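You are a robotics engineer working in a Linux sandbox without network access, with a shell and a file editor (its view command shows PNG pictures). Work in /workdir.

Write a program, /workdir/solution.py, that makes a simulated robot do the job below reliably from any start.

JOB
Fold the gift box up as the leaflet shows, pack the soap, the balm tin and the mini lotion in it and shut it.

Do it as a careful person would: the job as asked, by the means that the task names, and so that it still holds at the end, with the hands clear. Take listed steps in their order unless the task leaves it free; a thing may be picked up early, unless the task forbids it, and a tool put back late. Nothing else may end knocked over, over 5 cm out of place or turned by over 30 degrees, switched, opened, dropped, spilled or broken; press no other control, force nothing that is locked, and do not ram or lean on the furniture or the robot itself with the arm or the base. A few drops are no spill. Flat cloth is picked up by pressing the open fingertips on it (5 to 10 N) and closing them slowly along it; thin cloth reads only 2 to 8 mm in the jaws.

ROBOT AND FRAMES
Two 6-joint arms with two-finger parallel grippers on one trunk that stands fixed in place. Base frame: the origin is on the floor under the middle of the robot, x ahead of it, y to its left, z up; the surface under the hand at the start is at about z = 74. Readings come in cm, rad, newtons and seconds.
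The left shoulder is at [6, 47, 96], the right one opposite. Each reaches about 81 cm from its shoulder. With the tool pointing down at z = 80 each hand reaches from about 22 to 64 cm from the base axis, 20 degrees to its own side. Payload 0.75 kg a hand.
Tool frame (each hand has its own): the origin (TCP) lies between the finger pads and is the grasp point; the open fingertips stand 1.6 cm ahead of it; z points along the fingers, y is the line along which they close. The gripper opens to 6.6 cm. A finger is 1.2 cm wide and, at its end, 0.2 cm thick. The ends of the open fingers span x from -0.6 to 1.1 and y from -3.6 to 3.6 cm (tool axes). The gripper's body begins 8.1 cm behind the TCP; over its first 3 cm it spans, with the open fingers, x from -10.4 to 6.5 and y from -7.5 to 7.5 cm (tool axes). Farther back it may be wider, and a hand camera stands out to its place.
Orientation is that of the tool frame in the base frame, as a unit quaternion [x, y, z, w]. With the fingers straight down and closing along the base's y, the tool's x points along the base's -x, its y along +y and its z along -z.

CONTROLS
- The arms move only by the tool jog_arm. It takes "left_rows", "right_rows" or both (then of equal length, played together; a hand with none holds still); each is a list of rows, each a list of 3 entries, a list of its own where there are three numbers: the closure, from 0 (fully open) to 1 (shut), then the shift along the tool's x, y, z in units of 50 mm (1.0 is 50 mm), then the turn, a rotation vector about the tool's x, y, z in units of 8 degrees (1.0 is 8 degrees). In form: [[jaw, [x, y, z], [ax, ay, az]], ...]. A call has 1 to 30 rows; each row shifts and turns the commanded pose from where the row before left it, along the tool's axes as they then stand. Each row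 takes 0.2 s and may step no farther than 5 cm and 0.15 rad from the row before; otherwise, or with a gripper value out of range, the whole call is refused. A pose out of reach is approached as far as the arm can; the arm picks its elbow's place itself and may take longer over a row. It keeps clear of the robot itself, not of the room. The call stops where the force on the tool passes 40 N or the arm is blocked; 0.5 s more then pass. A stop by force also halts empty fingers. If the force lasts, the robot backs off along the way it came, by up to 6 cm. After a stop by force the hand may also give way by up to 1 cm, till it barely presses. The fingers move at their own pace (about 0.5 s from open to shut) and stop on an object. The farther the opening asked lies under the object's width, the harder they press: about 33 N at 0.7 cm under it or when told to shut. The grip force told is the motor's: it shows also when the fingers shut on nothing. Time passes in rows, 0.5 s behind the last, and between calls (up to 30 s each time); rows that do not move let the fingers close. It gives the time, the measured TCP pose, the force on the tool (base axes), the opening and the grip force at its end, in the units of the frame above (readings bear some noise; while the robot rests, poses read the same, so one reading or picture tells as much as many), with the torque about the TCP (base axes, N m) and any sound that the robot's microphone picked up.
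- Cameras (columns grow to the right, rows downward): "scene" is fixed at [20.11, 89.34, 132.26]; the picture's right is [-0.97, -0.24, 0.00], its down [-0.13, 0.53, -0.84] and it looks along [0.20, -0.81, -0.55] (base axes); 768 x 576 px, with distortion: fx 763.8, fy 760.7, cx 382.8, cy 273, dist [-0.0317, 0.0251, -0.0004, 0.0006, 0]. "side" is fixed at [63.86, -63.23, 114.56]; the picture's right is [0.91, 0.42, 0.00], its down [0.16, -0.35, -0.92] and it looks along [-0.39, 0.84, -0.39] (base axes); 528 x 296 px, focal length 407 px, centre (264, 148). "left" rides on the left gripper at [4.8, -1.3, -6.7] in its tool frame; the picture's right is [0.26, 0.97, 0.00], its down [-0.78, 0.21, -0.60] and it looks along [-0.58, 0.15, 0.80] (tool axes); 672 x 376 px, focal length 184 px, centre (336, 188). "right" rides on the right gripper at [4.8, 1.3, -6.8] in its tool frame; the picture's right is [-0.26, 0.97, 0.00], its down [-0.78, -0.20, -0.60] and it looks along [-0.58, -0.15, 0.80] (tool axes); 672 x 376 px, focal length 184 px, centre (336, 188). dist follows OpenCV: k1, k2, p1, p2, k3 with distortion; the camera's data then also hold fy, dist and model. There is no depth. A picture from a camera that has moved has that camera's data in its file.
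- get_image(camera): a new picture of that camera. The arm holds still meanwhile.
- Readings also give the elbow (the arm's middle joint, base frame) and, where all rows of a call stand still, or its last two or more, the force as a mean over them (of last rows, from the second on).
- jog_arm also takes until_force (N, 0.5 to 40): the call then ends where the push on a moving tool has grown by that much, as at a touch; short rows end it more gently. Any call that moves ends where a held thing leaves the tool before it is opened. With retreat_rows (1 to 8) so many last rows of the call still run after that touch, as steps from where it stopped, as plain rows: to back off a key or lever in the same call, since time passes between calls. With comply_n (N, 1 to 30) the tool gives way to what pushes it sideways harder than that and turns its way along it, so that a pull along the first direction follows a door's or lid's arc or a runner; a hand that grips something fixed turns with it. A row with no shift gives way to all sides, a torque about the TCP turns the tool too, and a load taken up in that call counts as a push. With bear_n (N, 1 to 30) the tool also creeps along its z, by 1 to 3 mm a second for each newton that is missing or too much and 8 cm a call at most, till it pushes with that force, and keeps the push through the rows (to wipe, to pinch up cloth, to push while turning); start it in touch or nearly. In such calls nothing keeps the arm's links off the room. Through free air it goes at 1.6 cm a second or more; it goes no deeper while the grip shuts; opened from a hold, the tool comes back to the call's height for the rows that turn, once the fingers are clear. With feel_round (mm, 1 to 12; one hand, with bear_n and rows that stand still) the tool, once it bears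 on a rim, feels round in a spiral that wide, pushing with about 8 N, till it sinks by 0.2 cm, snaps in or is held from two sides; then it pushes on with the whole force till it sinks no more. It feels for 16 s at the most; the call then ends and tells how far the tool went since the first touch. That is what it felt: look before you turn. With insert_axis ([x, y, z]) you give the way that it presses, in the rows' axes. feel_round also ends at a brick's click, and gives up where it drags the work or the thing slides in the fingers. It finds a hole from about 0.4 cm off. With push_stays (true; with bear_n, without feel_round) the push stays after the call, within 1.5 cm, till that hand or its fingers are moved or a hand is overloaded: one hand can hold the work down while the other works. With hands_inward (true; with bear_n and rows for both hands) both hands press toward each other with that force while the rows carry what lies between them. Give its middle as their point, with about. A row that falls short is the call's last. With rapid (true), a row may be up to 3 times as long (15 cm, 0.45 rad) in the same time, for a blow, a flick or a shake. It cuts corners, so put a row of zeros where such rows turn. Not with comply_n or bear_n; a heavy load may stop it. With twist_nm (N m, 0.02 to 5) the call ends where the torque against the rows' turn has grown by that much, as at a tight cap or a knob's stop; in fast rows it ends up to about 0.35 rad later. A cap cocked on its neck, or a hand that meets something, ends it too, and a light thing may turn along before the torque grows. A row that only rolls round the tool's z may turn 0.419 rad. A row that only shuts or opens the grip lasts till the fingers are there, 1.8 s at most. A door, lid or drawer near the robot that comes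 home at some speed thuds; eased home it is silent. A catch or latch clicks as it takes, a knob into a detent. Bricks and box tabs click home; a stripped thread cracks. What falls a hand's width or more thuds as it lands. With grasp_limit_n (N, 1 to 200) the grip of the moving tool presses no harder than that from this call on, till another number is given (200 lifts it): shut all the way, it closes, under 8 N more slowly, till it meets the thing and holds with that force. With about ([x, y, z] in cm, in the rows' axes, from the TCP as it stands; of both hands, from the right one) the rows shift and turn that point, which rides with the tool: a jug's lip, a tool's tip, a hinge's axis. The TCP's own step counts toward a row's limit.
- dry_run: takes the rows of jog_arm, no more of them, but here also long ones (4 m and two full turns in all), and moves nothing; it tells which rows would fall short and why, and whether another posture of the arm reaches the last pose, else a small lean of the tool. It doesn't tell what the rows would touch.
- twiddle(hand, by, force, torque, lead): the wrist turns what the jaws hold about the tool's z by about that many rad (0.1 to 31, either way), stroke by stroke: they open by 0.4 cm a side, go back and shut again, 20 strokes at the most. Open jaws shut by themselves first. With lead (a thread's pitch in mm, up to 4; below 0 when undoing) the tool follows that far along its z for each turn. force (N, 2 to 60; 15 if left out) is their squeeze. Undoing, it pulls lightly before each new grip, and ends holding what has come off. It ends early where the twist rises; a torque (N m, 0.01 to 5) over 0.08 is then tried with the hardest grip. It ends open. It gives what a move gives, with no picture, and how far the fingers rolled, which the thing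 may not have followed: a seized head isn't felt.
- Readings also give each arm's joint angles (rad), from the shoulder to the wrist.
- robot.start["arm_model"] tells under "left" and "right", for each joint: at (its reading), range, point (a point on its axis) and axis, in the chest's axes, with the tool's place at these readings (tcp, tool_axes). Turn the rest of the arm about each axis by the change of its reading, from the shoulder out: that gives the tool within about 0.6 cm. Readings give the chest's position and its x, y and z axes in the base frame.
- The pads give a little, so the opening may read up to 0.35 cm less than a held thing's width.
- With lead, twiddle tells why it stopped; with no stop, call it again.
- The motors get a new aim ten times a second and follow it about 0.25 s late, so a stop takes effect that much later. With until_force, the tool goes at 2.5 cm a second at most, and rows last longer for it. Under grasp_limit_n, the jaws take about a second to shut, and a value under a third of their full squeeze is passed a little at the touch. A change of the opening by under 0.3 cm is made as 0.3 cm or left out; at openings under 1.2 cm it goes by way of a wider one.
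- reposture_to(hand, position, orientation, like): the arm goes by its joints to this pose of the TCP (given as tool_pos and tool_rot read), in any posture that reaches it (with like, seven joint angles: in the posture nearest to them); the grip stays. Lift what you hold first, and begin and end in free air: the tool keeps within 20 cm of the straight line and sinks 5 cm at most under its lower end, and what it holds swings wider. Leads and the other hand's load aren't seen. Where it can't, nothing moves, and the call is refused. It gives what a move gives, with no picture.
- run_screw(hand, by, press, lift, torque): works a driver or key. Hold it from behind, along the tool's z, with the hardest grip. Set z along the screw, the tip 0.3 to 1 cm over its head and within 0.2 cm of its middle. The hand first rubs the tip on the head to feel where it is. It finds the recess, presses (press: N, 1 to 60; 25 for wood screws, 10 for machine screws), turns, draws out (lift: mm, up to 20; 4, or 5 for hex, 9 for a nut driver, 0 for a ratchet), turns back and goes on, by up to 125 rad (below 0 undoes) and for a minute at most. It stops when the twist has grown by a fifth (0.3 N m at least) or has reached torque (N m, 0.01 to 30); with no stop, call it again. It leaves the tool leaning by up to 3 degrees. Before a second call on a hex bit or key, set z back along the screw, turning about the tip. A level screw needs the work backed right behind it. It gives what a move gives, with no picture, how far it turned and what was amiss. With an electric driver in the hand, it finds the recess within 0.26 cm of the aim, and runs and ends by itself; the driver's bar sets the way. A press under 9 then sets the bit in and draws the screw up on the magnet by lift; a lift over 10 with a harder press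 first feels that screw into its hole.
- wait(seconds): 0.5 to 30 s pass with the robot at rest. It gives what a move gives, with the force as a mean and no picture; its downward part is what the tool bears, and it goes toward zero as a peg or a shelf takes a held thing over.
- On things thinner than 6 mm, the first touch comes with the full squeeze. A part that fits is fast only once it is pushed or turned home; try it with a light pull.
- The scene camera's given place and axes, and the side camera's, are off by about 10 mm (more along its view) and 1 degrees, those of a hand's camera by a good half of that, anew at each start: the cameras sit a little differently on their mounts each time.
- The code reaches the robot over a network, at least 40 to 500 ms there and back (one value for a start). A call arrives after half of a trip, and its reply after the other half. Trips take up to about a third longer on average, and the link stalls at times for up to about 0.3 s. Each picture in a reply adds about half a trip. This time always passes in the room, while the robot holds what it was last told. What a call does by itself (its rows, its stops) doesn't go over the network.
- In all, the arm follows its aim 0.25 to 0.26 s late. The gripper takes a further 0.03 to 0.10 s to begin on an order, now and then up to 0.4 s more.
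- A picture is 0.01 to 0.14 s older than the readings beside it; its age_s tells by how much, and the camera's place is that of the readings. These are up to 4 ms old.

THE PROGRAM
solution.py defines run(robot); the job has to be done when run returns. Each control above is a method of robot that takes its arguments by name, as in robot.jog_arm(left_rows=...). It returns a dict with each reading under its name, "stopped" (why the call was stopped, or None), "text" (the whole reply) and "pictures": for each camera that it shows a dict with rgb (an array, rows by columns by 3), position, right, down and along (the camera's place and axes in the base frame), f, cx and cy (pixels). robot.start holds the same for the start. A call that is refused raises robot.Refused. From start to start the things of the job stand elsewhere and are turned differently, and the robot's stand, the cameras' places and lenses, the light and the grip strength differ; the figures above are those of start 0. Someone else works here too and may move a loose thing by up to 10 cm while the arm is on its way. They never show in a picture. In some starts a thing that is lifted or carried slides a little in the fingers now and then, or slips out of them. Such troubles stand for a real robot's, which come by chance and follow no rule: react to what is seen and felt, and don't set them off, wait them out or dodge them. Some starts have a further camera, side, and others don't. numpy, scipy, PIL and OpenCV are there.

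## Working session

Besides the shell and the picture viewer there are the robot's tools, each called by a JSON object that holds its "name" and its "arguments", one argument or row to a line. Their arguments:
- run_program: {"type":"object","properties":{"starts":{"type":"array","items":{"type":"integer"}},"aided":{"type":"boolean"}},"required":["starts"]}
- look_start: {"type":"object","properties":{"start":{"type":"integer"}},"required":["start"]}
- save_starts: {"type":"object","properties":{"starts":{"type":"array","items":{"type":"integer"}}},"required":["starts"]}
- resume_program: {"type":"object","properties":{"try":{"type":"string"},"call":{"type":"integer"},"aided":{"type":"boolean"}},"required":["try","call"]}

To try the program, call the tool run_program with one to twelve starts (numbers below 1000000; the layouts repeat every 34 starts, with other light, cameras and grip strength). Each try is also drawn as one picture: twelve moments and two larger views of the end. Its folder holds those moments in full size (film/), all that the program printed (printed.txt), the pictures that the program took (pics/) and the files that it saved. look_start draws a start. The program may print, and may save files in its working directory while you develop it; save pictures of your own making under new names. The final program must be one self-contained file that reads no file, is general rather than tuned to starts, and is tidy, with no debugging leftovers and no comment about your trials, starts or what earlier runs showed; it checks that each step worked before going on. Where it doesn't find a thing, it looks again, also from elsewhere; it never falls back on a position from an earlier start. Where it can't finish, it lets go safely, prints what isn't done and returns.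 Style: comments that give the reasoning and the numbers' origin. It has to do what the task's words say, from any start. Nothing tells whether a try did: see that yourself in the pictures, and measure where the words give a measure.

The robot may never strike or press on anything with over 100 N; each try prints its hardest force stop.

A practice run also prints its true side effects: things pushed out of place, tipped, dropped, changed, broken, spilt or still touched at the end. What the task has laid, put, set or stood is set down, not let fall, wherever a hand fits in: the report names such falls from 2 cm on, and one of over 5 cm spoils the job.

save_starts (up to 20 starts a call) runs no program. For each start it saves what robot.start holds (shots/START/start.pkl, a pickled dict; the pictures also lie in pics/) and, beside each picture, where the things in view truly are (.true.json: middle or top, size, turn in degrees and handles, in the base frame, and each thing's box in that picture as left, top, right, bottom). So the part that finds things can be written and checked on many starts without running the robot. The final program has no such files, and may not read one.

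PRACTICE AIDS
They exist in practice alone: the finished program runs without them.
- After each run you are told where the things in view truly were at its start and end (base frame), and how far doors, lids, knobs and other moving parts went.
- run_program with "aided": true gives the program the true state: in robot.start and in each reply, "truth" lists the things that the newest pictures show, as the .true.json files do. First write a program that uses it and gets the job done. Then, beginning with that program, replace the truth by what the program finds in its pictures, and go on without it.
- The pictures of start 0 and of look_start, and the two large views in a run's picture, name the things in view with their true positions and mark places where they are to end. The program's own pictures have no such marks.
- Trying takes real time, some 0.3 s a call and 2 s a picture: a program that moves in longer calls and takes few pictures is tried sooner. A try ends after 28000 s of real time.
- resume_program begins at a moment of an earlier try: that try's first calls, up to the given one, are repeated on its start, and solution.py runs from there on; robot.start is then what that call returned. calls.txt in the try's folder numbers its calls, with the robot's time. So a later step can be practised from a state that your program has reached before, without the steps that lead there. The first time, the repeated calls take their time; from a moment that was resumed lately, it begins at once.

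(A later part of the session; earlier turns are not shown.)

```bash
cd /workdir && sed -n 1,290p src/4_folding.py
```

```text
# ------------------------------------------------------------------------------------------------ folding

class Folder(Hands):
    """The leaflet's steps. Places on the table are (x, y, heading) at which both arms reach the step's work."""

    def repeat(self, what, tries, done, act):
        """Act, which ends with a look, until done() holds. After a mishap the hands let go and look anew."""
        for _ in range(tries):
            if done():
                return
            try:
                act()
            except Bumped:
                self.let_go()
                self.park(self.right)
                self.overlook()
                self.look(2, 8)
        if not done():
            raise Stuck(what)

    def fold(self, crease, enough, tries, act):
        """Work a crease till it is seen to rest at enough degrees."""
        self.repeat(f'the {crease.replace("_", " ")} does not stay folded', tries,
                    lambda: self.world.angle(crease) >= enough, act)
        self.doubts = {}

    def expect(self, creases, angles, spread):
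        for crease, angle in zip(creases, angles):
            self.world.folded(crease, angle, spread)

    @staticmethod
    def check_pinch(arm):
        if not 0.1 < arm.width < 1.3:       # one layer of card reads 0.2, the doubled front wall 0.85
            raise Bumped(f'the {arm.hand} hand does not have the card')

    def pinch(self, arm, point, R):
        """Take the box by one of its walls."""
        self.over(arm, point, R, TIP, 3.6)
        self.to(arm, opening=0, n=5)
        self.go()
        self.check_pinch(arm)
        self.pinching = arm

    def slide(self, x, y, yaw, tilt=0):
        """Move the pinched box, its back raised by tilt about the front wall's foot."""
        arm, foot = self.pinching, V(0, -HALF_Y - CARD / 2, 0)
        point, R = self.at(arm), self.attitude(arm)
        self.world.put(V(x, y, TABLE) + rz(yaw) @ (foot - rot(EX, tilt) @ foot), yaw, tilt)
        self.origin, self.B = self.world.box()
        self.to(arm, point, R, step=1.5)
        self.go()

    def stand_box(self, x, y, yaw):
        """Have the box stand free at about this place. Unless a hand has it, the left one takes the near wall."""
        def act():
            if not self.pinching:
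                self.park(self.right)
                self.pinch(self.left, V(-8.85, -1, 3.1), lean(0, 10))
            self.slide(x, y, yaw)
            self.release(self.pinching)
            self.go()
            self.look_at_lid()

        self.repeat('the box does not stay in place', 4, lambda: not self.pinching
                    and norm(self.origin[:2] - (x, y)) < 2.5 and abs(self.world.yaw - yaw) < 8, act)

    def bend(self, crease, pose, top, rest, seconds, opening, z):
        """Pinch a small panel with the left hand, turn it about its crease, hold it there and ease it back.

        pose gives the fingertips' place and orientation for an angle of the crease.
        """
        arm, start = self.left, self.world.angle(crease)
        self.doubts = {crease: between(-18, 102)}
        point, R = pose(start)
        self.over(arm, point - 4 * R[:, 2], R, TIP, opening, z)
        self.to(arm, point)
        self.go(settle=True)
        self.to(arm, opening=0, n=4)
        self.go()
        self.check_pinch(arm)
        for angle in np.linspace(start, top, 24):
            self.to(arm, *pose(angle), n=1)
        self.go()
        self.robot.wait(seconds=seconds)
        self.check_pinch(arm)
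        self.world.folded(crease, rest, 4)
        self.doubts = {crease: between(rest - 28, rest + 12)}
        for angle in np.linspace(top, rest, 10)[1:]:
            self.to(arm, *pose(angle), n=1)
        self.release(arm, 2.3, z)
        self.go()

    # ---- the blank goes to where both hands reach it

    def reaching(self, arm, point):
        """Fingers down, leaning toward the shoulder as far as the distance asks for."""
        way = (SHOULDER[arm.hand] - self.base(point)) * (1, 1, 0)
        angle, way = np.interp(norm(way), (50, 58, 65, 70, 75), (0, 15, 28, 40, 50)), unit(way) @ self.B
        return frame(-EZ * cosd(angle) - way * sind(angle), way)

    def drag(self, x, y, yaw):
        """Two fingers press on the flat card, far apart, and take it along against the table's friction of 0.3."""
        # On the front strip, as near to the right shoulder as keeps the hand off the robot's own platform.
        along = next((X for X in (-6, -3, 0, 3) if self.base((X, -14.5, 0))[0] > 30), 6)
        # The card turns about the left finger, so that one presses less: its load brakes the turn.
        spots = {self.left: (V(0, 12, CARD), 8), self.right: (V(along, -14.5, CARD), 14)}
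        for arm, (spot, _) in spots.items():
            R = self.reaching(arm, spot)
            self.over(arm, spot + 0.8 * EZ, R, lowest_tip(R), 0)
        for arm, (spot, force) in spots.items():
            self.to(arm, spot, force=-force * EZ)
        self.go()
        start, goal = V(*self.origin[:2], self.world.yaw), V(x, y, yaw)
        for x, y, yaw in np.linspace(start, goal, int(norm((goal - start) * (1, 1, 0.2))) + 3)[1:]:
            self.world.put((x, y, TABLE), yaw)
            self.origin, self.B = self.world.box()
            for arm, (spot, force) in spots.items():
                way = spot - self.at(arm)
                pull = 0.2 * way / max(norm(way), 0.3)
                self.to(arm, spot, self.reaching(arm, spot), force=force * (pull - EZ), n=1)
        self.go()
        for arm in self.arms:
            self.up(arm, 10)
        self.go()
        self.look(2, 8)

    def place(self, goal, cm, degrees):
        self.repeat('the blank does not slide into reach', 12,
                    lambda: norm(self.origin[:2] - goal[:2]) < cm and abs(self.world.yaw - goal[2]) < degrees,
                    lambda: self.drag(*goal))

    def place_blank(self):
        # Not farther to the right than need be, where the board is.
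        self.home = V(41.3, np.clip(self.origin[1] + 0.5, 19.5, 21.5), 2)
        self.place(self.home, 1, 3)

    # ---- the side walls

    # The left hand's lean, and where along the crease it lifts and pushes. The outer finger is the lower one.
    # It lifts nearly in line with the holding hand, or the card would turn about that.
    SIDE_WORK = {'far': (lean(12, 25), -4.5, 1), 'near': (lean(-9, 36), -4.5, 2)}

    def arc(self, hinge, out, angle, radius, inward=0, onward=0, **how):
        """The left fingertip to a point round a side wall's crease, pushing toward the crease and round it."""
        along, normal = out * cosd(angle) + EZ * sind(angle), EZ * cosd(angle) - out * sind(angle)
        self.to(self.left, hinge + along * radius + EZ * (1 - cosd(angle)) * CARD / 2,
                force=onward * normal - inward * along, **how)

    def butt(self, R, hinge, out):
        """Set the outer finger on the table beside the wall's edge, then close the jaws till it presses on the edge.

        The jaws move it more finely than the arm could, which sticks on the table.
        """
        arm, point = self.left, hinge + out * (SIDE + 0.45)
        close_by = norm(self.at(arm) - point) < 8
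        self.over(arm, point + 0.7 * EZ, R, lowest_tip(R, out, OPEN), OPEN, 2.5 if close_by else 9)
        self.to(arm, point - 0.15 * EZ, force=-2 * EZ)
        self.go()
        for squeeze in (1.2, 0.8, 0.8):
            arm.meant = arm.q       # along the fingers the arm is stiff: it must not be asked to go on
            gap = (self.at(arm) - hinge) @ out - SIDE
            if gap < -0.03 and squeeze < 1:
                break
            self.to(arm, self.at(arm) - 0.05 * EZ, R, force=-5 * out - 3 * EZ,
                    opening=max(1.5, arm.width - 2 * max(gap, 0) - squeeze), n=4)
            self.go()
            arm.tip = lowest_tip(R, out, arm.width)
        arm.meant = arm.q

    def pry(self, end, height):
        """No fingertip gets under flat card, so lift the wall's edge by friction till the crease keeps a gap.

        The pad's friction on card is about 0.35, so the 15 N on the edge carry the 3 N that the crease resists
        with; the holding hand pushes back with half of it. Tells whether the edge stayed on the finger.
        """
        (R, y, _), out, holder = self.SIDE_WORK[end], EX * SIDES[end], self.right
        self.butt(R, out * HALF_X + EY * y, out)
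        hinge, weight = self.at(self.left) - out * SIDE, holder.force[2] * EZ
        self.to(holder, force=weight + 8 * out, n=3)
        self.arc(hinge, out, 0, SIDE, 10.5, -3, n=1)
        rise, missing, held = 0, height, True
        for _ in range(3):
            if held and missing > 0.15:
                full = rise + missing
                while rise < full:      # slowly at first, while the joints' friction turns round
                    rise = min(rise + 0.1 + 0.4 * min(rise, 0.8), full)
                    self.arc(hinge, out, math.degrees(rise / SIDE), SIDE, min(15, 10.5 + 4.5 * rise),
                             min(1.2 + 0.4 * rise, 10 * rise - 2), n=1)
                self.go()
                now = self.at(self.left, measured=True)
                held, missing = norm(now - hinge) > SIDE - 0.8, height - now[2]
        rest = max(3, 0.55 * math.degrees(rise / SIDE) - 4)
        self.to(holder, force=weight, n=3)
        self.arc(hinge, out, rest, SIDE, 4.4, n=4)
        self.arc(hinge, out, rest, SIDE + 0.9, tip=lowest_tip(R, out, OPEN), opening=OPEN, n=3)
        self.go()
        return held

    def swing(self, end, *stages):
        """Swing a side wall up on the finger through these (angle, radius), with the force that its crease asks.

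        From the arm's lag, the crease resists with 5 N cm, and 0.16 more for each degree.
        """
        out = EX * SIDES[end]
        for angle, radius in stages:
            self.arc(out * HALF_X + EY * self.SIDE_WORK[end][2], out, angle, radius,
                     3 * (angle < 35), (5 + 0.16 * angle) / np.interp(angle, (68, 92), (4.5, 3.8)))

    def scoop(self, end):
        """Slide the fingertip into the gap and lift the wall."""
        (R, _, y), out = self.SIDE_WORK[end], EX * SIDES[end]
        self.butt(R, out * HALF_X + EY * y, out)
        self.swing(end, (3, 4.1), (10, 4.1), (20, 4), (30, 3.9), (40, 3.7), (55, 3.6), (68, 3.6))
        self.go()

    def overbend(self, end):
        """Press the wall over as far as its ears allow, 142 degrees, and let it come back slowly."""
        out = EX * SIDES[end]
        hinge = out * HALF_X + EY * self.SIDE_WORK[end][2]
        self.swing(end, *((angle, 3.9) for angle in range(80, 141, 12)))
        self.arc(hinge, out, 142, 3.9, 0, 10.5)     # 12 N would bend the ears backward
        self.go()
        self.robot.wait(seconds=25)
        for angle in (135, 122, 110, *range(103, 65, -6)):
            self.arc(hinge, out, angle, 4, 0, max(0, angle - 85) / 10, n=1)
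        self.arc(hinge, out, 62, 6.4)
        self.up(self.left)
        self.go()
        for ear in ('_front_ear', '_back_ear'):
            self.world.folded(end + ear, -8, 2)       # the floor has bent them back a little

    def raise_side(self, end):
        crease, out, (R, _, y) = end + '_side', EX * SIDES[end], self.SIDE_WORK[end]
        height = 1.7        # cm at the edge, or 22 degrees, of which 6 stay

        def act():
            nonlocal height
            self.place(self.home + (-0.3, 0, 2), 1.5, 6)
            self.hold(self.right, -1, -6, lean(-20, -42), 24)
            self.doubts = {crease: between(0, 100)}
            angle = min(self.world.angle(crease), 80) - 12
            if angle > 3:
                self.over(self.left, out * (HALF_X + 6.4 * cosd(angle)) + EY * y + EZ * 6.4 * sind(angle),
                          R, lowest_tip(R, out, OPEN), OPEN)
                self.arc(out * HALF_X + EY * y, out, angle, 3.9)
                self.swing(end, *((a, 3.8) for a in np.arange(angle + 12, 75, 12)))
            else:
                held = self.pry(end, height)
                self.look()
                if not held or height < 1.3:        # a slip undoes the set: go up in smaller stages
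                    height = height + 0.8 if held else max(1.1, height - 0.35)
                    return
                self.scoop(end)
                self.look()
                if self.world.angle(crease) < 45:
                    return
            self.overbend(end)
            self.look()

        self.fold(crease, 76, 16, act)

    def raise_sides(self):
        self.raise_side('far')
        self.up(self.left)
        self.left.travel(self.base((-11.5, 9, 9)), self.B @ self.SIDE_WORK['near'][0], TIP, OPEN)
        self.raise_side('near')

    # ---- the ears

    def fold_ear(self, end, which):
        s, e, crease = SIDES[end], 1 if which == 'back' else -1, f'{end}_{which}_ear'
        up, inward = V(s * cosd(86), 0, sind(86)), V(-s * sind(86), 0, cosd(86))    # the side walls rest at about 85

        def pose(angle):
            along = e * EY * cosd(angle) + inward * sind(angle)
            return (V(s * HALF_X, e * EAR_Y, CARD / 2) + 2.7 * up + 4.5 * along,
                    frame(along * sind(11) - up * cosd(11), s * along))

        def act():
            self.place(self.home + (-0.8, 0, 3), 2, 7)
            self.hold(self.right, 0, -15.4, lean(0, -34, EY), 18)
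            self.bend(crease, pose, 150, 88, 4, 4, 9)
            self.world.folded(end + '_side', self.world.angle(end + '_side'), 4)
            self.look()

        self.fold(crease, 75, 4, act)

    def fold_ears(self):
        for end, which in (('far', 'back'), ('near', 'back'), ('near', 'front'), ('far', 'front')):
            self.fold_ear(end, which)
```

```bash
cd /workdir && sed -n 290,543p src/4_folding.py
```

```text
            self.fold_ear(end, which)

    # ---- the front wall

    ROLLING = (38.5, 12.5, 13)
    FRONT_CREASES = ('front_wall', 'wall_top', 'inner_wall')
    # Their angles before the strip is rolled in, if it is let go too early, and at home.
    UNROLLED, SPRUNG, LOCKED = (30, 0, 0), (52, 50, 60), (90, 88, 92)

    def crease_front(self):
        """The right hand holds the front strip flat while the left tips the box over it by the near wall."""
        hinge, point, R = V(0, -HALF_Y, CARD / 2), V(-8.9, 0, 1.9), rot(EY, -4) @ lean(0, 36)

        def swing(start, end, n, **options):
            for angle in np.linspace(start, end, n + 1)[1:]:
                self.to(self.left, hinge + rot(EX, angle) @ (point - hinge), rot(EX, angle) @ R, n=1)
            self.go(**options)

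        def act():
            self.park(self.right)
            self.pinch(self.left, point, R)
            self.slide(*self.home)
            self.hold(self.right, 5.5, -15.3, lean(-16, -31, EY), 15)
            self.doubts = {'front_wall': between(0, 60)}
            swing(0, 74, 11)
            self.robot.wait(seconds=6)
            swing(74, 36, 6)        # where the crease carries nothing, so that the holder can leave
            self.up(self.right, 3)
            self.to(self.right, (5.5, -18, 11))
            self.go()
            # If the wall has slid in the fingers, the box lands early: a light grip lets it slide back.
            self.to(self.left, n=2)
            swing(36, 0, 9, grasp_limit_n=5)
            self.world.folded('front_wall', 30, 5)
            self.right.travel(V(36, -8, 88), self.B @ self.attitude(self.right))
            self.to(self.left, n=2)
            self.go(grasp_limit_n=200)
            self.slide(*self.ROLLING)
            self.release(self.left, 3.3, back=0)
            self.park(self.right)
            self.look(1, 3)

        self.fold('front_wall', 22, 5, act)

    @staticmethod
    def roll(wall, strip, moment=22):
        """The right hand's inner finger on the inner wall: the front wall raised, and the strip turned in, so far.

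        The finger stays 3.3 cm out on the inner wall; a shorter lever jams on the ears. Meanwhile the jaws open,
        so that the outer finger comes down outside the front wall. By the arm's lag, these creases resist with
        22 N cm when they are first bent, and with half of that a second time.
        """
        def along(angle):
            return rot(EX, -angle) @ -EY

        inward = along(180 + strip)
        point = (FRONT * EZ + TOP * along(90 + np.clip(strip - 10, 0, 90)) + 3.3 * along(90 + strip)
                 - inward * CARD / 2)
        opening = np.interp(strip, (0, 60, 100, 160), (0, point[1] + 1.8, point[1] + 1, point[1] + 0.8))
        angle = min(45, np.interp(strip, (0, 40, 100, 160), (45, 28, 10, -3)) + 90 - wall)
        R = rot(EX, angle) @ rot(EY, -np.interp(angle, (10, 45), (27, 10))) @ DOWN      # clear of the left hand
        force = moment / (3.3 + TOP * (strip < 100) + FRONT * (wall < 91))
        Q = rot(EX, 90 - wall)
        return dict(point=V(-2.5, -HALF_Y, CARD / 2) + Q @ point, R=R, opening=opening,
                    tip=TIP + EY * np.sign(R[1, 1]) * opening / 2, force=force * Q @ inward)

    @staticmethod
    def prop(wall, gap=0):
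        """The right hand's outer finger under the front wall, with the jaws wide astride a strip that has a set."""
        R, Q = rot(EX, 45) @ rot(EY, -10) @ DOWN, rot(EX, 90 - wall)
        return dict(point=V(-2.5, -HALF_Y, CARD / 2) + Q @ V(0, -CARD / 2 - gap, 3.6), R=R, opening=OPEN,
                    tip=TIP - EY * np.sign(R[1, 1]) * OPEN / 2, force=4 * (gap == 0) * Q @ EY)

    def roll_strip(self):
        """Raise the front wall, then turn the strip in over the ears; turned in earlier, it would land before them."""
        strip = max(0, self.world.angle('wall_top') + self.world.angle('inner_wall'))
        wall = min(self.world.angle('front_wall'), 28 if strip < 30 else 90) - 7        # well under the card
        self.expect(self.FRONT_CREASES, self.SPRUNG, 5)
        self.hold(self.left, -0.5, 4.3, lean(3, 38), 17)
        start = self.roll(wall, strip) if strip < 30 else self.prop(wall, 0.5)
        way_in = V(0, 2.3, -0.3) if strip < 30 else 4 * start['R'][:, 2]
        self.over(self.right, start['point'] - way_in, start['R'], start['tip'], start['opening'], 11)
        if strip >= 30:
            self.to(self.right, **start)
        for angle in np.linspace(wall, 90, 5):
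            self.to(self.right, **self.roll(angle, strip) if strip < 30 else self.prop(angle), n=3)
        for angle in np.arange(160, strip + 5, -20)[::-1]:
            self.to(self.right, **self.roll(91, angle, 22 if strip < 100 else 11), n=3)
        self.go()

    def seat_tabs(self):
        """The right hand pinches the doubled wall, and the left one presses its top till both tabs click.

        The top slopes up to its inner edge, where alone a push has a lever: the left fingertips lie across it.
        """
        left, right = self.arms
        point, R = V(-2.5, -6.56, 2.4), rot(EY, -36) @ DOWN
        self.to(left, force=0.6 * self.B.T @ left.force, n=2)       # the box has to yield to the jaws
        for lower in (0, 0.8, 1.1):     # where the jaws don't get shut, a lower grip has the longer lever
            if lower:
                self.to(right, opening=2.2, n=2)
                self.to(right, point - (lower + 0.5) * EZ, n=3)
            # The tabs drag on the floor, so the finger rises as the jaws shut: its friction lifts them.
            self.to(right, point + (0.2 - lower) * EZ, tip=TIP, force=2 * EZ, opening=0, n=5)
            self.to(right, point - lower * EZ, R, n=5)
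            self.go()
            if right.width < 1:
                break
        if right.width < 0.5:
            raise Bumped('the right hand does not have the doubled wall')
        self.to(right, n=2)
        self.go(grasp_limit_n=12)       # enough against the crease, and the inner wall can still slide
        edge = V(6.3, self.at(right, measured=True)[1] + 0.5, 5.1)
        self.over(left, edge + EZ, lean(21, 11), TIP, 0)
        for force in (14, 22, 30, 2):       # the tabs may slide in only as the load eases
            self.to(left, edge, force=-force * EZ)
            self.go()
            if self.clicks >= 2 or self.at(left, measured=True)[2] < FRONT - 1:     # or the finger has slid off
                break
        if self.clicks:     # that is 10 degrees short of square; free of the jaws, the wall goes all the way home
            self.to(left, force=-22 * EZ, n=1)
            self.to(right, opening=2.2, n=6)
            self.go()
        self.up(left, 7)
        self.to(left, (9, 0, 10))
        self.go()
        self.release(right, 2.6 if self.clicks else OPEN)       # a wall that springs open would cling to the fingers
        self.go(grasp_limit_n=200)

    def roll_front(self):
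        def act():
            self.crease_front()     # in case the wall has been pushed down again
            self.stand_box(*self.ROLLING)
            self.clicks = 0
            self.doubts = {self.FRONT_CREASES: (self.UNROLLED, self.SPRUNG, self.LOCKED),
                           'inner_wall': between(0, 112), 'front_wall': between(10, 96)}
            if self.world.angle('front_wall') < 85:
                self.roll_strip()
            else:
                self.pinch(self.right, V(-2.5, -6.56, 2.4), rot(EY, -36) @ DOWN)
            self.seat_tabs()
            if self.clicks:
                self.doubts = {'front_wall': between(30, 96)}
                self.expect(self.FRONT_CREASES, self.LOCKED, 0.1)
                for end in SIDES:       # the wall draws the ears down, and with them the side walls upright
                    self.world.folded(end + '_side', 89, 0.1)
                    self.world.folded(end + '_front_ear', 90, 0.1)
            self.overlook()
            self.look(1, 3)

        self.repeat('the front wall does not lock', 4, lambda: self.clicks and self.world.angle('front_wall') > 84, act)
        self.expect(self.FRONT_CREASES, self.LOCKED, 0.1)
        self.doubts = {}

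    # ---- the back wall, the wings and the flap

    flap_rests = between(-14, 6)        # before it is folded; the hand bends it back a little at the wings

    def present(self, x, y, yaw, tilt=0):
        """The right hand takes the front wall, leaning away from the lid's work, and sets the box ready."""
        if self.pinching is not self.right:
            point, R = V(-4, -6.56, 2.7), rot(EY, -36) @ DOWN
            if not all(self.right.reaches(self.base(point + z * EZ), self.B @ R) for z in (0, 6)):
                self.stand_box(40, 12, yaw)
            self.pinch(self.right, point, R)
        elif norm(self.origin[:2] - (x, y)) < 1 and abs(self.B[2, 1] - sind(tilt)) < 0.06:
            return
        self.slide(x, y, yaw, tilt)
        self.look_at_lid()

    def look_at_lid(self):
        """The flap's edge is easily taken for the front wall's, so it is sought only where it can rest."""
        self.overlook()
        for crease, spread in (('back_wall', 6), ('lid', 4)):
            self.world.folded(crease, self.world.angle(crease), spread)
        self.look(1, 3, flap=self.flap_rests)

    def raise_back(self):
        """The box is tipped so that the left finger gets under the flap, and that pushes lid and back wall up."""
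        left, right = self.arms
        foot, hinge = V(0, -HALF_Y - CARD / 2, 0), V(0, HALF_Y, CARD / 2)

        def act():
            self.present(42, 13, 5)
            self.doubts = {'back_wall': between(0, 72)}
            point, R = self.at(right), self.attitude(right)

            def move(tilt, angle, n, push=0):
                Q = rot(EX, tilt)
                self.to(right, foot + Q @ (point - foot), Q @ R, n=n)
                self.to(left, foot + Q @ (hinge + rot(EX, angle) @ V(0, 19, -CARD / 2) - foot),
                        force=rot(EX, tilt + angle) @ EZ * push, n=n)

            left.travel(self.base((0, 31, 22)), self.B @ lean(0, 45, EY), TIP, 0)
            self.to(left, (0, 31, 14))
            self.go(settle=True)
            self.to(left, (0, 32, 8))
            self.to(right, foot + rot(EX, 20) @ (point - foot), rot(EX, 20) @ R)
            self.go()
            self.to(left, (0, 25, 8))
            self.go()
            for tilt, angle in ((20, 5), (20, 15), (20, 25), (15, 40), (8, 57), (0, 75), (0, 87), (0, 99)):
                move(tilt, angle, 3, 1)
            self.go()
            self.robot.wait(seconds=8)
            for angle in range(90, 39, -10):
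                move(0, angle, 2)
            self.to(left, (0, 26, 16))
            self.look_at_lid()

        self.fold('back_wall', 28, 3, act)

    def lid(self, more=0):
        """The middle of the lid's crease, the way to its free edge, and its normal, if the back wall gives by more."""
        back = self.world.angle('back_wall') + more
        Q = rot(EX, back + self.world.angle('lid'))
        return V(0, HALF_Y, CARD / 2) + rot(EX, back) @ EY * BACK, Q @ EY, Q @ EZ

    def fold_wing(self, end):
        s, crease = SIDES[end], end + '_wing'

        def pose(angle):
            hinge, along, normal = self.lid()
            out = s * EX * cosd(angle) + normal * sind(angle)
            return hinge + 9.2 * along + s * EX * WING_X + 2.6 * out, frame(-along * cosd(33) - out * sind(33), -out)

        def act():
            self.present(43, 13, 14, 16)    # tipped, since the hand has to come along the lid from above
            self.bend(crease, pose, 150, 88, 20, 5.3, 21)
            self.look_at_lid()

        self.fold(crease, 82, 4, act)

    def fold_flap(self):
        def pose(angle):        # near the end the lid is pulled back, so that the hand doesn't come out level
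            back = min(0, 38 - self.world.angle('back_wall'))
            hinge, along, normal = self.lid(np.interp(angle, (60, 110), (0, back)))
            out = along * cosd(angle) + normal * sind(angle)
            return hinge + LID * along + 2 * EX + 1.6 * out, frame(EX * sind(5) - out * cosd(5), -EX)

        def act():
            self.present(41, 14, 5)
            self.bend('flap', pose, 110, 66, 2, 5.3, 21)
            self.look_at_lid()

        self.fold('flap', 45, 4, act)
        self.flap_rests = between(42, 94)

    def fold_lid_tabs(self):
        self.fold_wing('far')
        self.fold_wing('near')
        self.fold_flap()
```

```bash
cd /workdir && sed -n 1,270p src/5_job.py
```

```text
# ---------------------------------------------------------------------------------------- packing and shutting

class Job(Folder):
    # Side by side, each with its length along X. They leave room for a finger beside each, and keep 1 cm from the
    # side walls and the front wall, where the wings and the flap come down.
    PLACES = {'soap': (-3.2, -1.4), 'tin': (4.4, -1.4), 'lotion': (0.5, 3.7)}
    STAND = (39, 17.5, 15)          # the box's place and heading, which leave bare table before it
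    RELAY = V(35, 1.5, TABLE)       # where the hands pass things on if it is free: before the box, in reach of both
    GRIP = 0.7      # height of the fingertips over what a thing lies on
    # For things at the end of the reach, the mildest first: the hand's lean along the thing and across it, and a
    # skew of the jaws, which turn the thing as they shut.
    GRIPS = sorted(itertools.product(range(-40, 41, 8), range(-12, 13, 6), range(-36, 37, 12)),
                   key=lambda grip: np.abs(grip) @ (1, 3, 1.5))

    def sweep(self, arm, y, leans):
        """Pictures of the table round y. The fingers leave only a strip of the view free, so the hand pans outward."""
        self.up(arm, 21)
        for outward in leans:
            arm.travel(V(38, y, 95), lean(-outward, 0, -EX), TIP, OPEN)
            self.go(settle=True)
            yield self.picture(arm.hand)

    def views(self, point):
        """Pictures of one place from both hands, each leaning toward its shoulder, and from the scene camera."""
        cams = []
        for arm, other, leans in ((self.left, self.right, (5, 30)), (self.right, self.left, (15, 35))):
            self.park(other, 19)
            way = unit((SHOULDER[arm.hand] - point) * (1, 1, 0))
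            for R in (frame(-EZ * cosd(angle) - way * sind(angle), way) for angle in leans):
                if arm.reaches(point - 23 * R[:, 2], R):
                    self.up(arm, 19)
                    arm.travel(point - 23 * R[:, 2], R, TIP, OPEN)
                    self.go(settle=True)
                    cams.append(self.picture(arm.hand))
        self.park(self.right)
        return cams + [self.picture('scene')]

    def read_labels(self, name):
        """The point under a thing that lies label up, and its heading, looked for from place to place; or None."""
        for arm, y in ((self.right, -8), (self.left, 14), (self.right, -28), (self.left, 34)):
            self.park(self.left if arm is self.right else self.right)
            for cam in self.sweep(arm, y, (20, 0, 38)):
                if found := find_lying(cam, name, V(44, y), 26):
                    return found
            if found := find_lying(self.picture('scene'), name, V(44, 0), 40):
                return found
        return None

    def search(self, name, places):
        """A thing's middle and axes, however it lies, where it shows best of these places; or None."""
        sure = 0.25 if name == 'tin' else 0.6       # see find_body
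        best = (0.6 * sure,)
        for point in (V(x, y, TABLE) for x, y in places):
            cams = self.views(point)
            body = find_body(cams, name, self.world.poses(self.world.x), point, 10)
            best = max(best, body, key=lambda body: body[0])
            if best[0] > sure:
                break
            # Near the leaflet the colours tell little; a label that two views put in one place lies flat there.
            labels = filter(None, (find_lying(cam, name, point, 10) for cam in cams))
            for (under, yaw), (again, _) in itertools.combinations(labels, 2):
                if norm(under - again) < 0.6:
                    return under + EZ * GOODS[name][0][2] / 2, rz(yaw)
        return best[1:] or None

    def locate(self, name):
        """The point under a thing and its heading. One that stands on edge is first laid flat."""
        for _ in range(5):
            body = name in self.last_known and self.search(name, [self.last_known.pop(name)[:2]])
            if not body and (found := self.read_labels(name)):
                return found
            body = body or self.search(name, itertools.product((34, 49), (17, 0, -17, 34)))
            if not body:
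                raise Stuck(f'the {name} is not to be seen')
            middle, axes = body
            if abs(axes[2, 2]) > cosd(45):      # let go at that slant, it falls flat by itself
                under = V(*middle[:2], max(TABLE, middle[2] - GOODS[name][0][2] / 2))
                return under, math.degrees(math.atan2(axes[1, 0], axes[0, 0]))
            self.shove(name, middle, axes, 2)
        raise Stuck(f'the {name} does not lie flat')

    def inside(self, point, margin=0):
        x, y, _ = self.local(point)
        return abs(x) < HALF_X + margin and abs(y) < HALF_Y + margin

    def leeway(self, point, way):
        """How far it is from a point to a wall, going this way: 9 at most. Between its ears the back is open."""
        steps = np.arange(0, 9, 0.1)
        x, y, _ = self.local(point + steps[:, None] * way).T
        hollow = (abs(x) < 8.5) & (y > -6.15) & ((y < 6.4) | (abs(x) < 2.6))
        return steps[(abs(x) < 8.8) & (y > -7.05) & (y < 6.7) & ~hollow].min(initial=9)

    def hemmed_in(self, name, under, R):
        """Whether a wall is in the way of the open fingers, whose outer faces slope by 23 degrees."""
        need = GOODS[name][0][1] / 2 + 0.4 + math.tan(math.radians(23)) * max(0, TABLE + FRONT - 1.3 - under[2])
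        return any(self.leeway(under + x * R[:, 0], y * R[:, 1]) < need for x in (-0.9, 0.9) for y in (-1, 1))

    def shove(self, name, middle, axes, k):
        """Push a thing along its axis k, by its upper edge, so that it comes off a wall or falls flat."""
        way = unit(axes[:, k] * (1, 1, 0))
        way = max(way, -way, key=lambda w: self.leeway(middle, w) + 0.01 * w @ (self.RELAY - middle))
        body = skin(name)[0] @ axes.T
        depth, top = -(body @ way).min(), middle[2] + body[:, 2].max()
        gap = self.leeway(middle, -way) - depth
        if gap >= 2:                                # the shut fingers push, their leading face upright
            opening, leans, behind, sink, push = 0, (-15, 0), depth + 0.9, 1.1, 3
        elif top > TABLE + 4.4:                     # as high as the wall: a finger on its top draws it over
            opening, leans, behind, sink, push = 0, (0, -15), -0.4, 0, 3.5
        elif gap > 0.9 and self.inside(middle):     # a push would take the box along, so the jaws spread the gap
            opening, leans, behind, sink, push = 0, (20, 10), depth + gap - 0.5, 0.9, 1
        else:                                       # astride the wall, one finger wedges down between the two
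            opening, leans, behind, sink, push = OPEN, (8, 0, -10), depth + gap, 1.3, 3
        start = V(*middle[:2], top - sink) - behind * way
        stances = [(arm, frame(-EZ * cosd(angle) - way * sind(angle), side * np.cross(EZ, way)))
                   for angle in leans for arm in self.arms for side in (1, -1)]
        arm, R = next(((arm, R) for arm, R in stances
                       if all(arm.reaches(start + (along - opening / 2) * way, R) for along in (0, push))),
                      (self.right, self.B @ self.reaching(self.right, self.local(start))))
        self.park(self.right if arm is self.left else self.left)
        above = V(*start[:2], max(top + 0.5, TABLE + 4.2))      # if it can, the finger meets the wall from the side
        self.over(arm, self.local(above + 0.5 * way), self.B.T @ R, TIP + EY * np.sign(R[:, 1] @ way) * opening / 2,
                  opening, 12)
        self.to(arm, self.local(above), n=2)
        self.to(arm, self.local(start), force=-3 * EZ, step=0.6)
        self.to(arm, self.local(start + push * way), force=-3 * EZ, opening=opening or 2 * (push == 1), n=6)
        self.up(arm, 10)
        self.go()
        self.last_known[name] = middle + 3 * way
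        self.look_at_lid()

    def turn_lengthwise(self, name, under, yaw):
        """Far out, the hand has to lean, and can then grip only what points toward the shoulder.

        A fingertip pushes the thing's farther end outward; it pivots a fifth of its length short of its middle.
        """
        arm, (length, width, _) = self.right, GOODS[name][0]
        outward, along = unit((under - SHOULDER['right']) * (1, 1, 0)), rz(yaw) @ EX
        along *= np.sign(along @ outward)
        sense = np.sign(np.cross(along, outward)[2])
        lever = (0.7 * length - 1) * along - (width / 2 + 1) * rz(90 * sense) @ along + 0.8 * EZ
        path = [self.local(under - 0.2 * length * along + rz(sense * angle) @ lever) for angle in range(0, 51, 10)]
        path = [(point, R) for point in path for R in [self.reaching(arm, point)]
                if arm.reaches(self.base(point), self.B @ R)]
        if name == 'tin' or along @ outward > cosd(25) or len(path) < 3:
            raise Stuck(f'the {name} is out of reach')
        self.over(arm, *path[0], lowest_tip(path[0][1]), 0)
        for pose in (*path[1:], path[-2]):
            self.to(arm, *pose, n=2)
        self.up(arm)
        self.go()

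    def lies_packed(self, name, under, yaw):
        """On the floor, and clear of where the wings and the flap come down."""
        length, width, _ = GOODS[name][0]
        c, s = abs(cosd(yaw - self.world.yaw)), abs(sind(yaw - self.world.yaw))
        half = V(length, width) / 2 if name == 'tin' else V(length * c + width * s, length * s + width * c) / 2
        middle = self.local(under)[:2]
        return under[2] < TABLE + 1 and all(middle - half > (-7.9, -5.4)) and all(middle + half < (7.9, 6.8))

    def bare_spot(self):
        """Bare table that both hands reach, with as much room round it as a thing and the open fingers need."""
        cams = [self.picture('scene'), *self.sweep(self.right, -2, (0, 20))]
        views = [top_view(cam, cam['tone'], V(38, 0, TABLE), 22, 0.5) for cam in cams]
        bare = np.any([is_table(cv2.blur(tone, (3, 3))) for tone, _ in views], 0)
        cells = views[0][1]
        if tin := find_lying(cams[1], 'tin', self.RELAY, 15):       # it is as green as the table
            bare &= np.linalg.norm(cells - tin[0], axis=2) > 3
        room = cv2.distanceTransform(bare.astype(np.uint8), cv2.DIST_L2, 5) * 0.5
        left, right = (np.linalg.norm((cells - shoulder)[..., :2], axis=2) for shoulder in SHOULDER.values())
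        # The left hand has to stand upright there, and both have to keep off the robot's own platform.
        barred = (left > 57) | (right > 62) | (cells[..., 0] < 30)
        score = np.minimum(room, 6) - 0.05 * np.linalg.norm(cells - self.RELAY, axis=2) - 9 * barred
        return cells.reshape(-1, 3)[score.argmax()]

    def plan(self, arm, name, under, yaw, goal):
        """The most upright grip that reaches both the thing and the goal: the hand's orientation at each, or None."""
        def reaches(point, R):
            return arm.reaches(point + self.GRIP * EZ, R) and arm.reaches(point + 7 * EZ, R)

        def bearing(point):
            return math.degrees(math.atan2(*(point - SHOULDER[arm.hand])[1::-1]))

        def twist(point, R):
            return abs(arm.solve(point + self.GRIP * EZ, R)[5])

        into_box = goal[2] > TABLE
        for along, across, skew in self.GRIPS[:1] if into_box else self.GRIPS:
            if (GOODS[name][0][1] + 1.2 * abs(sind(skew))) / cosd(skew) > OPEN - 1:
                continue
            pairs = []
            for heading in range(0, 360, 30) if name == 'tin' else (yaw, yaw + 180):
                pick = rz(heading + skew) @ rot(EX, across) @ rot(EY, along) @ DOWN
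                puts = ([self.B @ DOWN, self.B @ rz(180) @ DOWN] if into_box
                        else [rz(bearing(goal) - bearing(under)) @ pick])
                pairs += [(pick, put) for put in puts if reaches(under, pick) and reaches(goal, put)]
            if pairs:
                return min(pairs, key=lambda pair: (self.hemmed_in(name, under, pair[0]),
                                                    twist(under, pair[0]) + twist(goal, pair[1])))
        return None

    def hover(self, arm, name, under, R):
        """Go over a thing and look at it from close by."""
        self.over(arm, self.local(under + 6.2 * EZ), self.B.T @ R, TIP, OPEN)
        return self.spot(self.picture(arm.hand), name, under)

    def spot(self, cam, name, under):
        """Find a thing that lies flat where it is expected, by its label or else by its colours; or near by."""
        found = find_good(cam, name, under, 1.2, 0.65)
        if not found:
            mean, middle, axes = find_body([cam], name, self.world.poses(self.world.x), under, 2, level=True)
            if mean > 0.4:
                found = V(*middle[:2], under[2]), math.degrees(math.atan2(axes[1, 0], axes[0, 0]))
        found = found or find_lying(cam, name, under, 12)
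        if found:
            self.last_known[name] = found[0]
        return found

    def lift_to(self, arm, point, R, height):
        self.up(arm, height)
        arm.travel(V(*point[:2], TABLE + height), R, pace=0.5)
        self.go(settle=True)

    def lower(self, arm, point, R):
        self.over(arm, point, R, TIP, None, 0)
        if self.at(arm, measured=True)[2] > point[2] + 1:
            raise Bumped('something is in the way')

    def set_down(self, arm, point, R):
        self.lower(arm, point + 0.5 * EZ, R)
        self.to(arm, point, force=-2 * EZ)
        self.go()
        self.to(arm, opening=arm.width + 0.9, n=3)
        self.up(arm, 10)
        self.go()

    def check_box(self):
        """The box is still where it was. If it doesn't show, the left hand rises for a look and comes back."""
        was, (p, R) = self.origin, self.left.pose(self.left.meant)
        hidden = not self.glance(1, 3, {})
        if hidden:
            self.look_at_lid()
        if norm(self.origin - was) > 1.5:
            raise Bumped('the box has moved')
        if hidden:
            self.over(self.left, self.local(p + R @ TIP), self.B.T @ R, z=12)

    @staticmethod
    def check_grip(arm, name):
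        if not -0.7 < arm.width - GOODS[name][0][1] < 1.2:
            raise Bumped(f'the {name} is not in the hand')

    def grasp(self, arm, name, point, R):
        """Take a thing across its width. Tells whether the fingers got down beside it."""
        if self.inside(point, 4):       # there is little room
            self.to(arm, opening=GOODS[name][0][1] + 0.9, n=2)
        try:
            self.lower(arm, self.local(point), self.B.T @ R)
        except Bumped:
            self.let_go()
            return False
        self.to(arm, opening=0, n=4)
        self.go()
        self.check_grip(arm, name)
        return True

    def carry(self, arm, name, under, yaw, goal, pick, put):
        """Pick a thing up and set it down at goal; after a mishap, where it came from. Tells whether it went."""
        grip = EZ * max(self.GRIP, 0.2 + abs(pick[2, 1]) * OPEN / 2 + abs(pick[2, 0]) * 0.6)
        if not self.grasp(arm, name, under + grip, pick):
            self.shove(name, under + EZ * GOODS[name][0][2] / 2, rz(yaw), 0)
```

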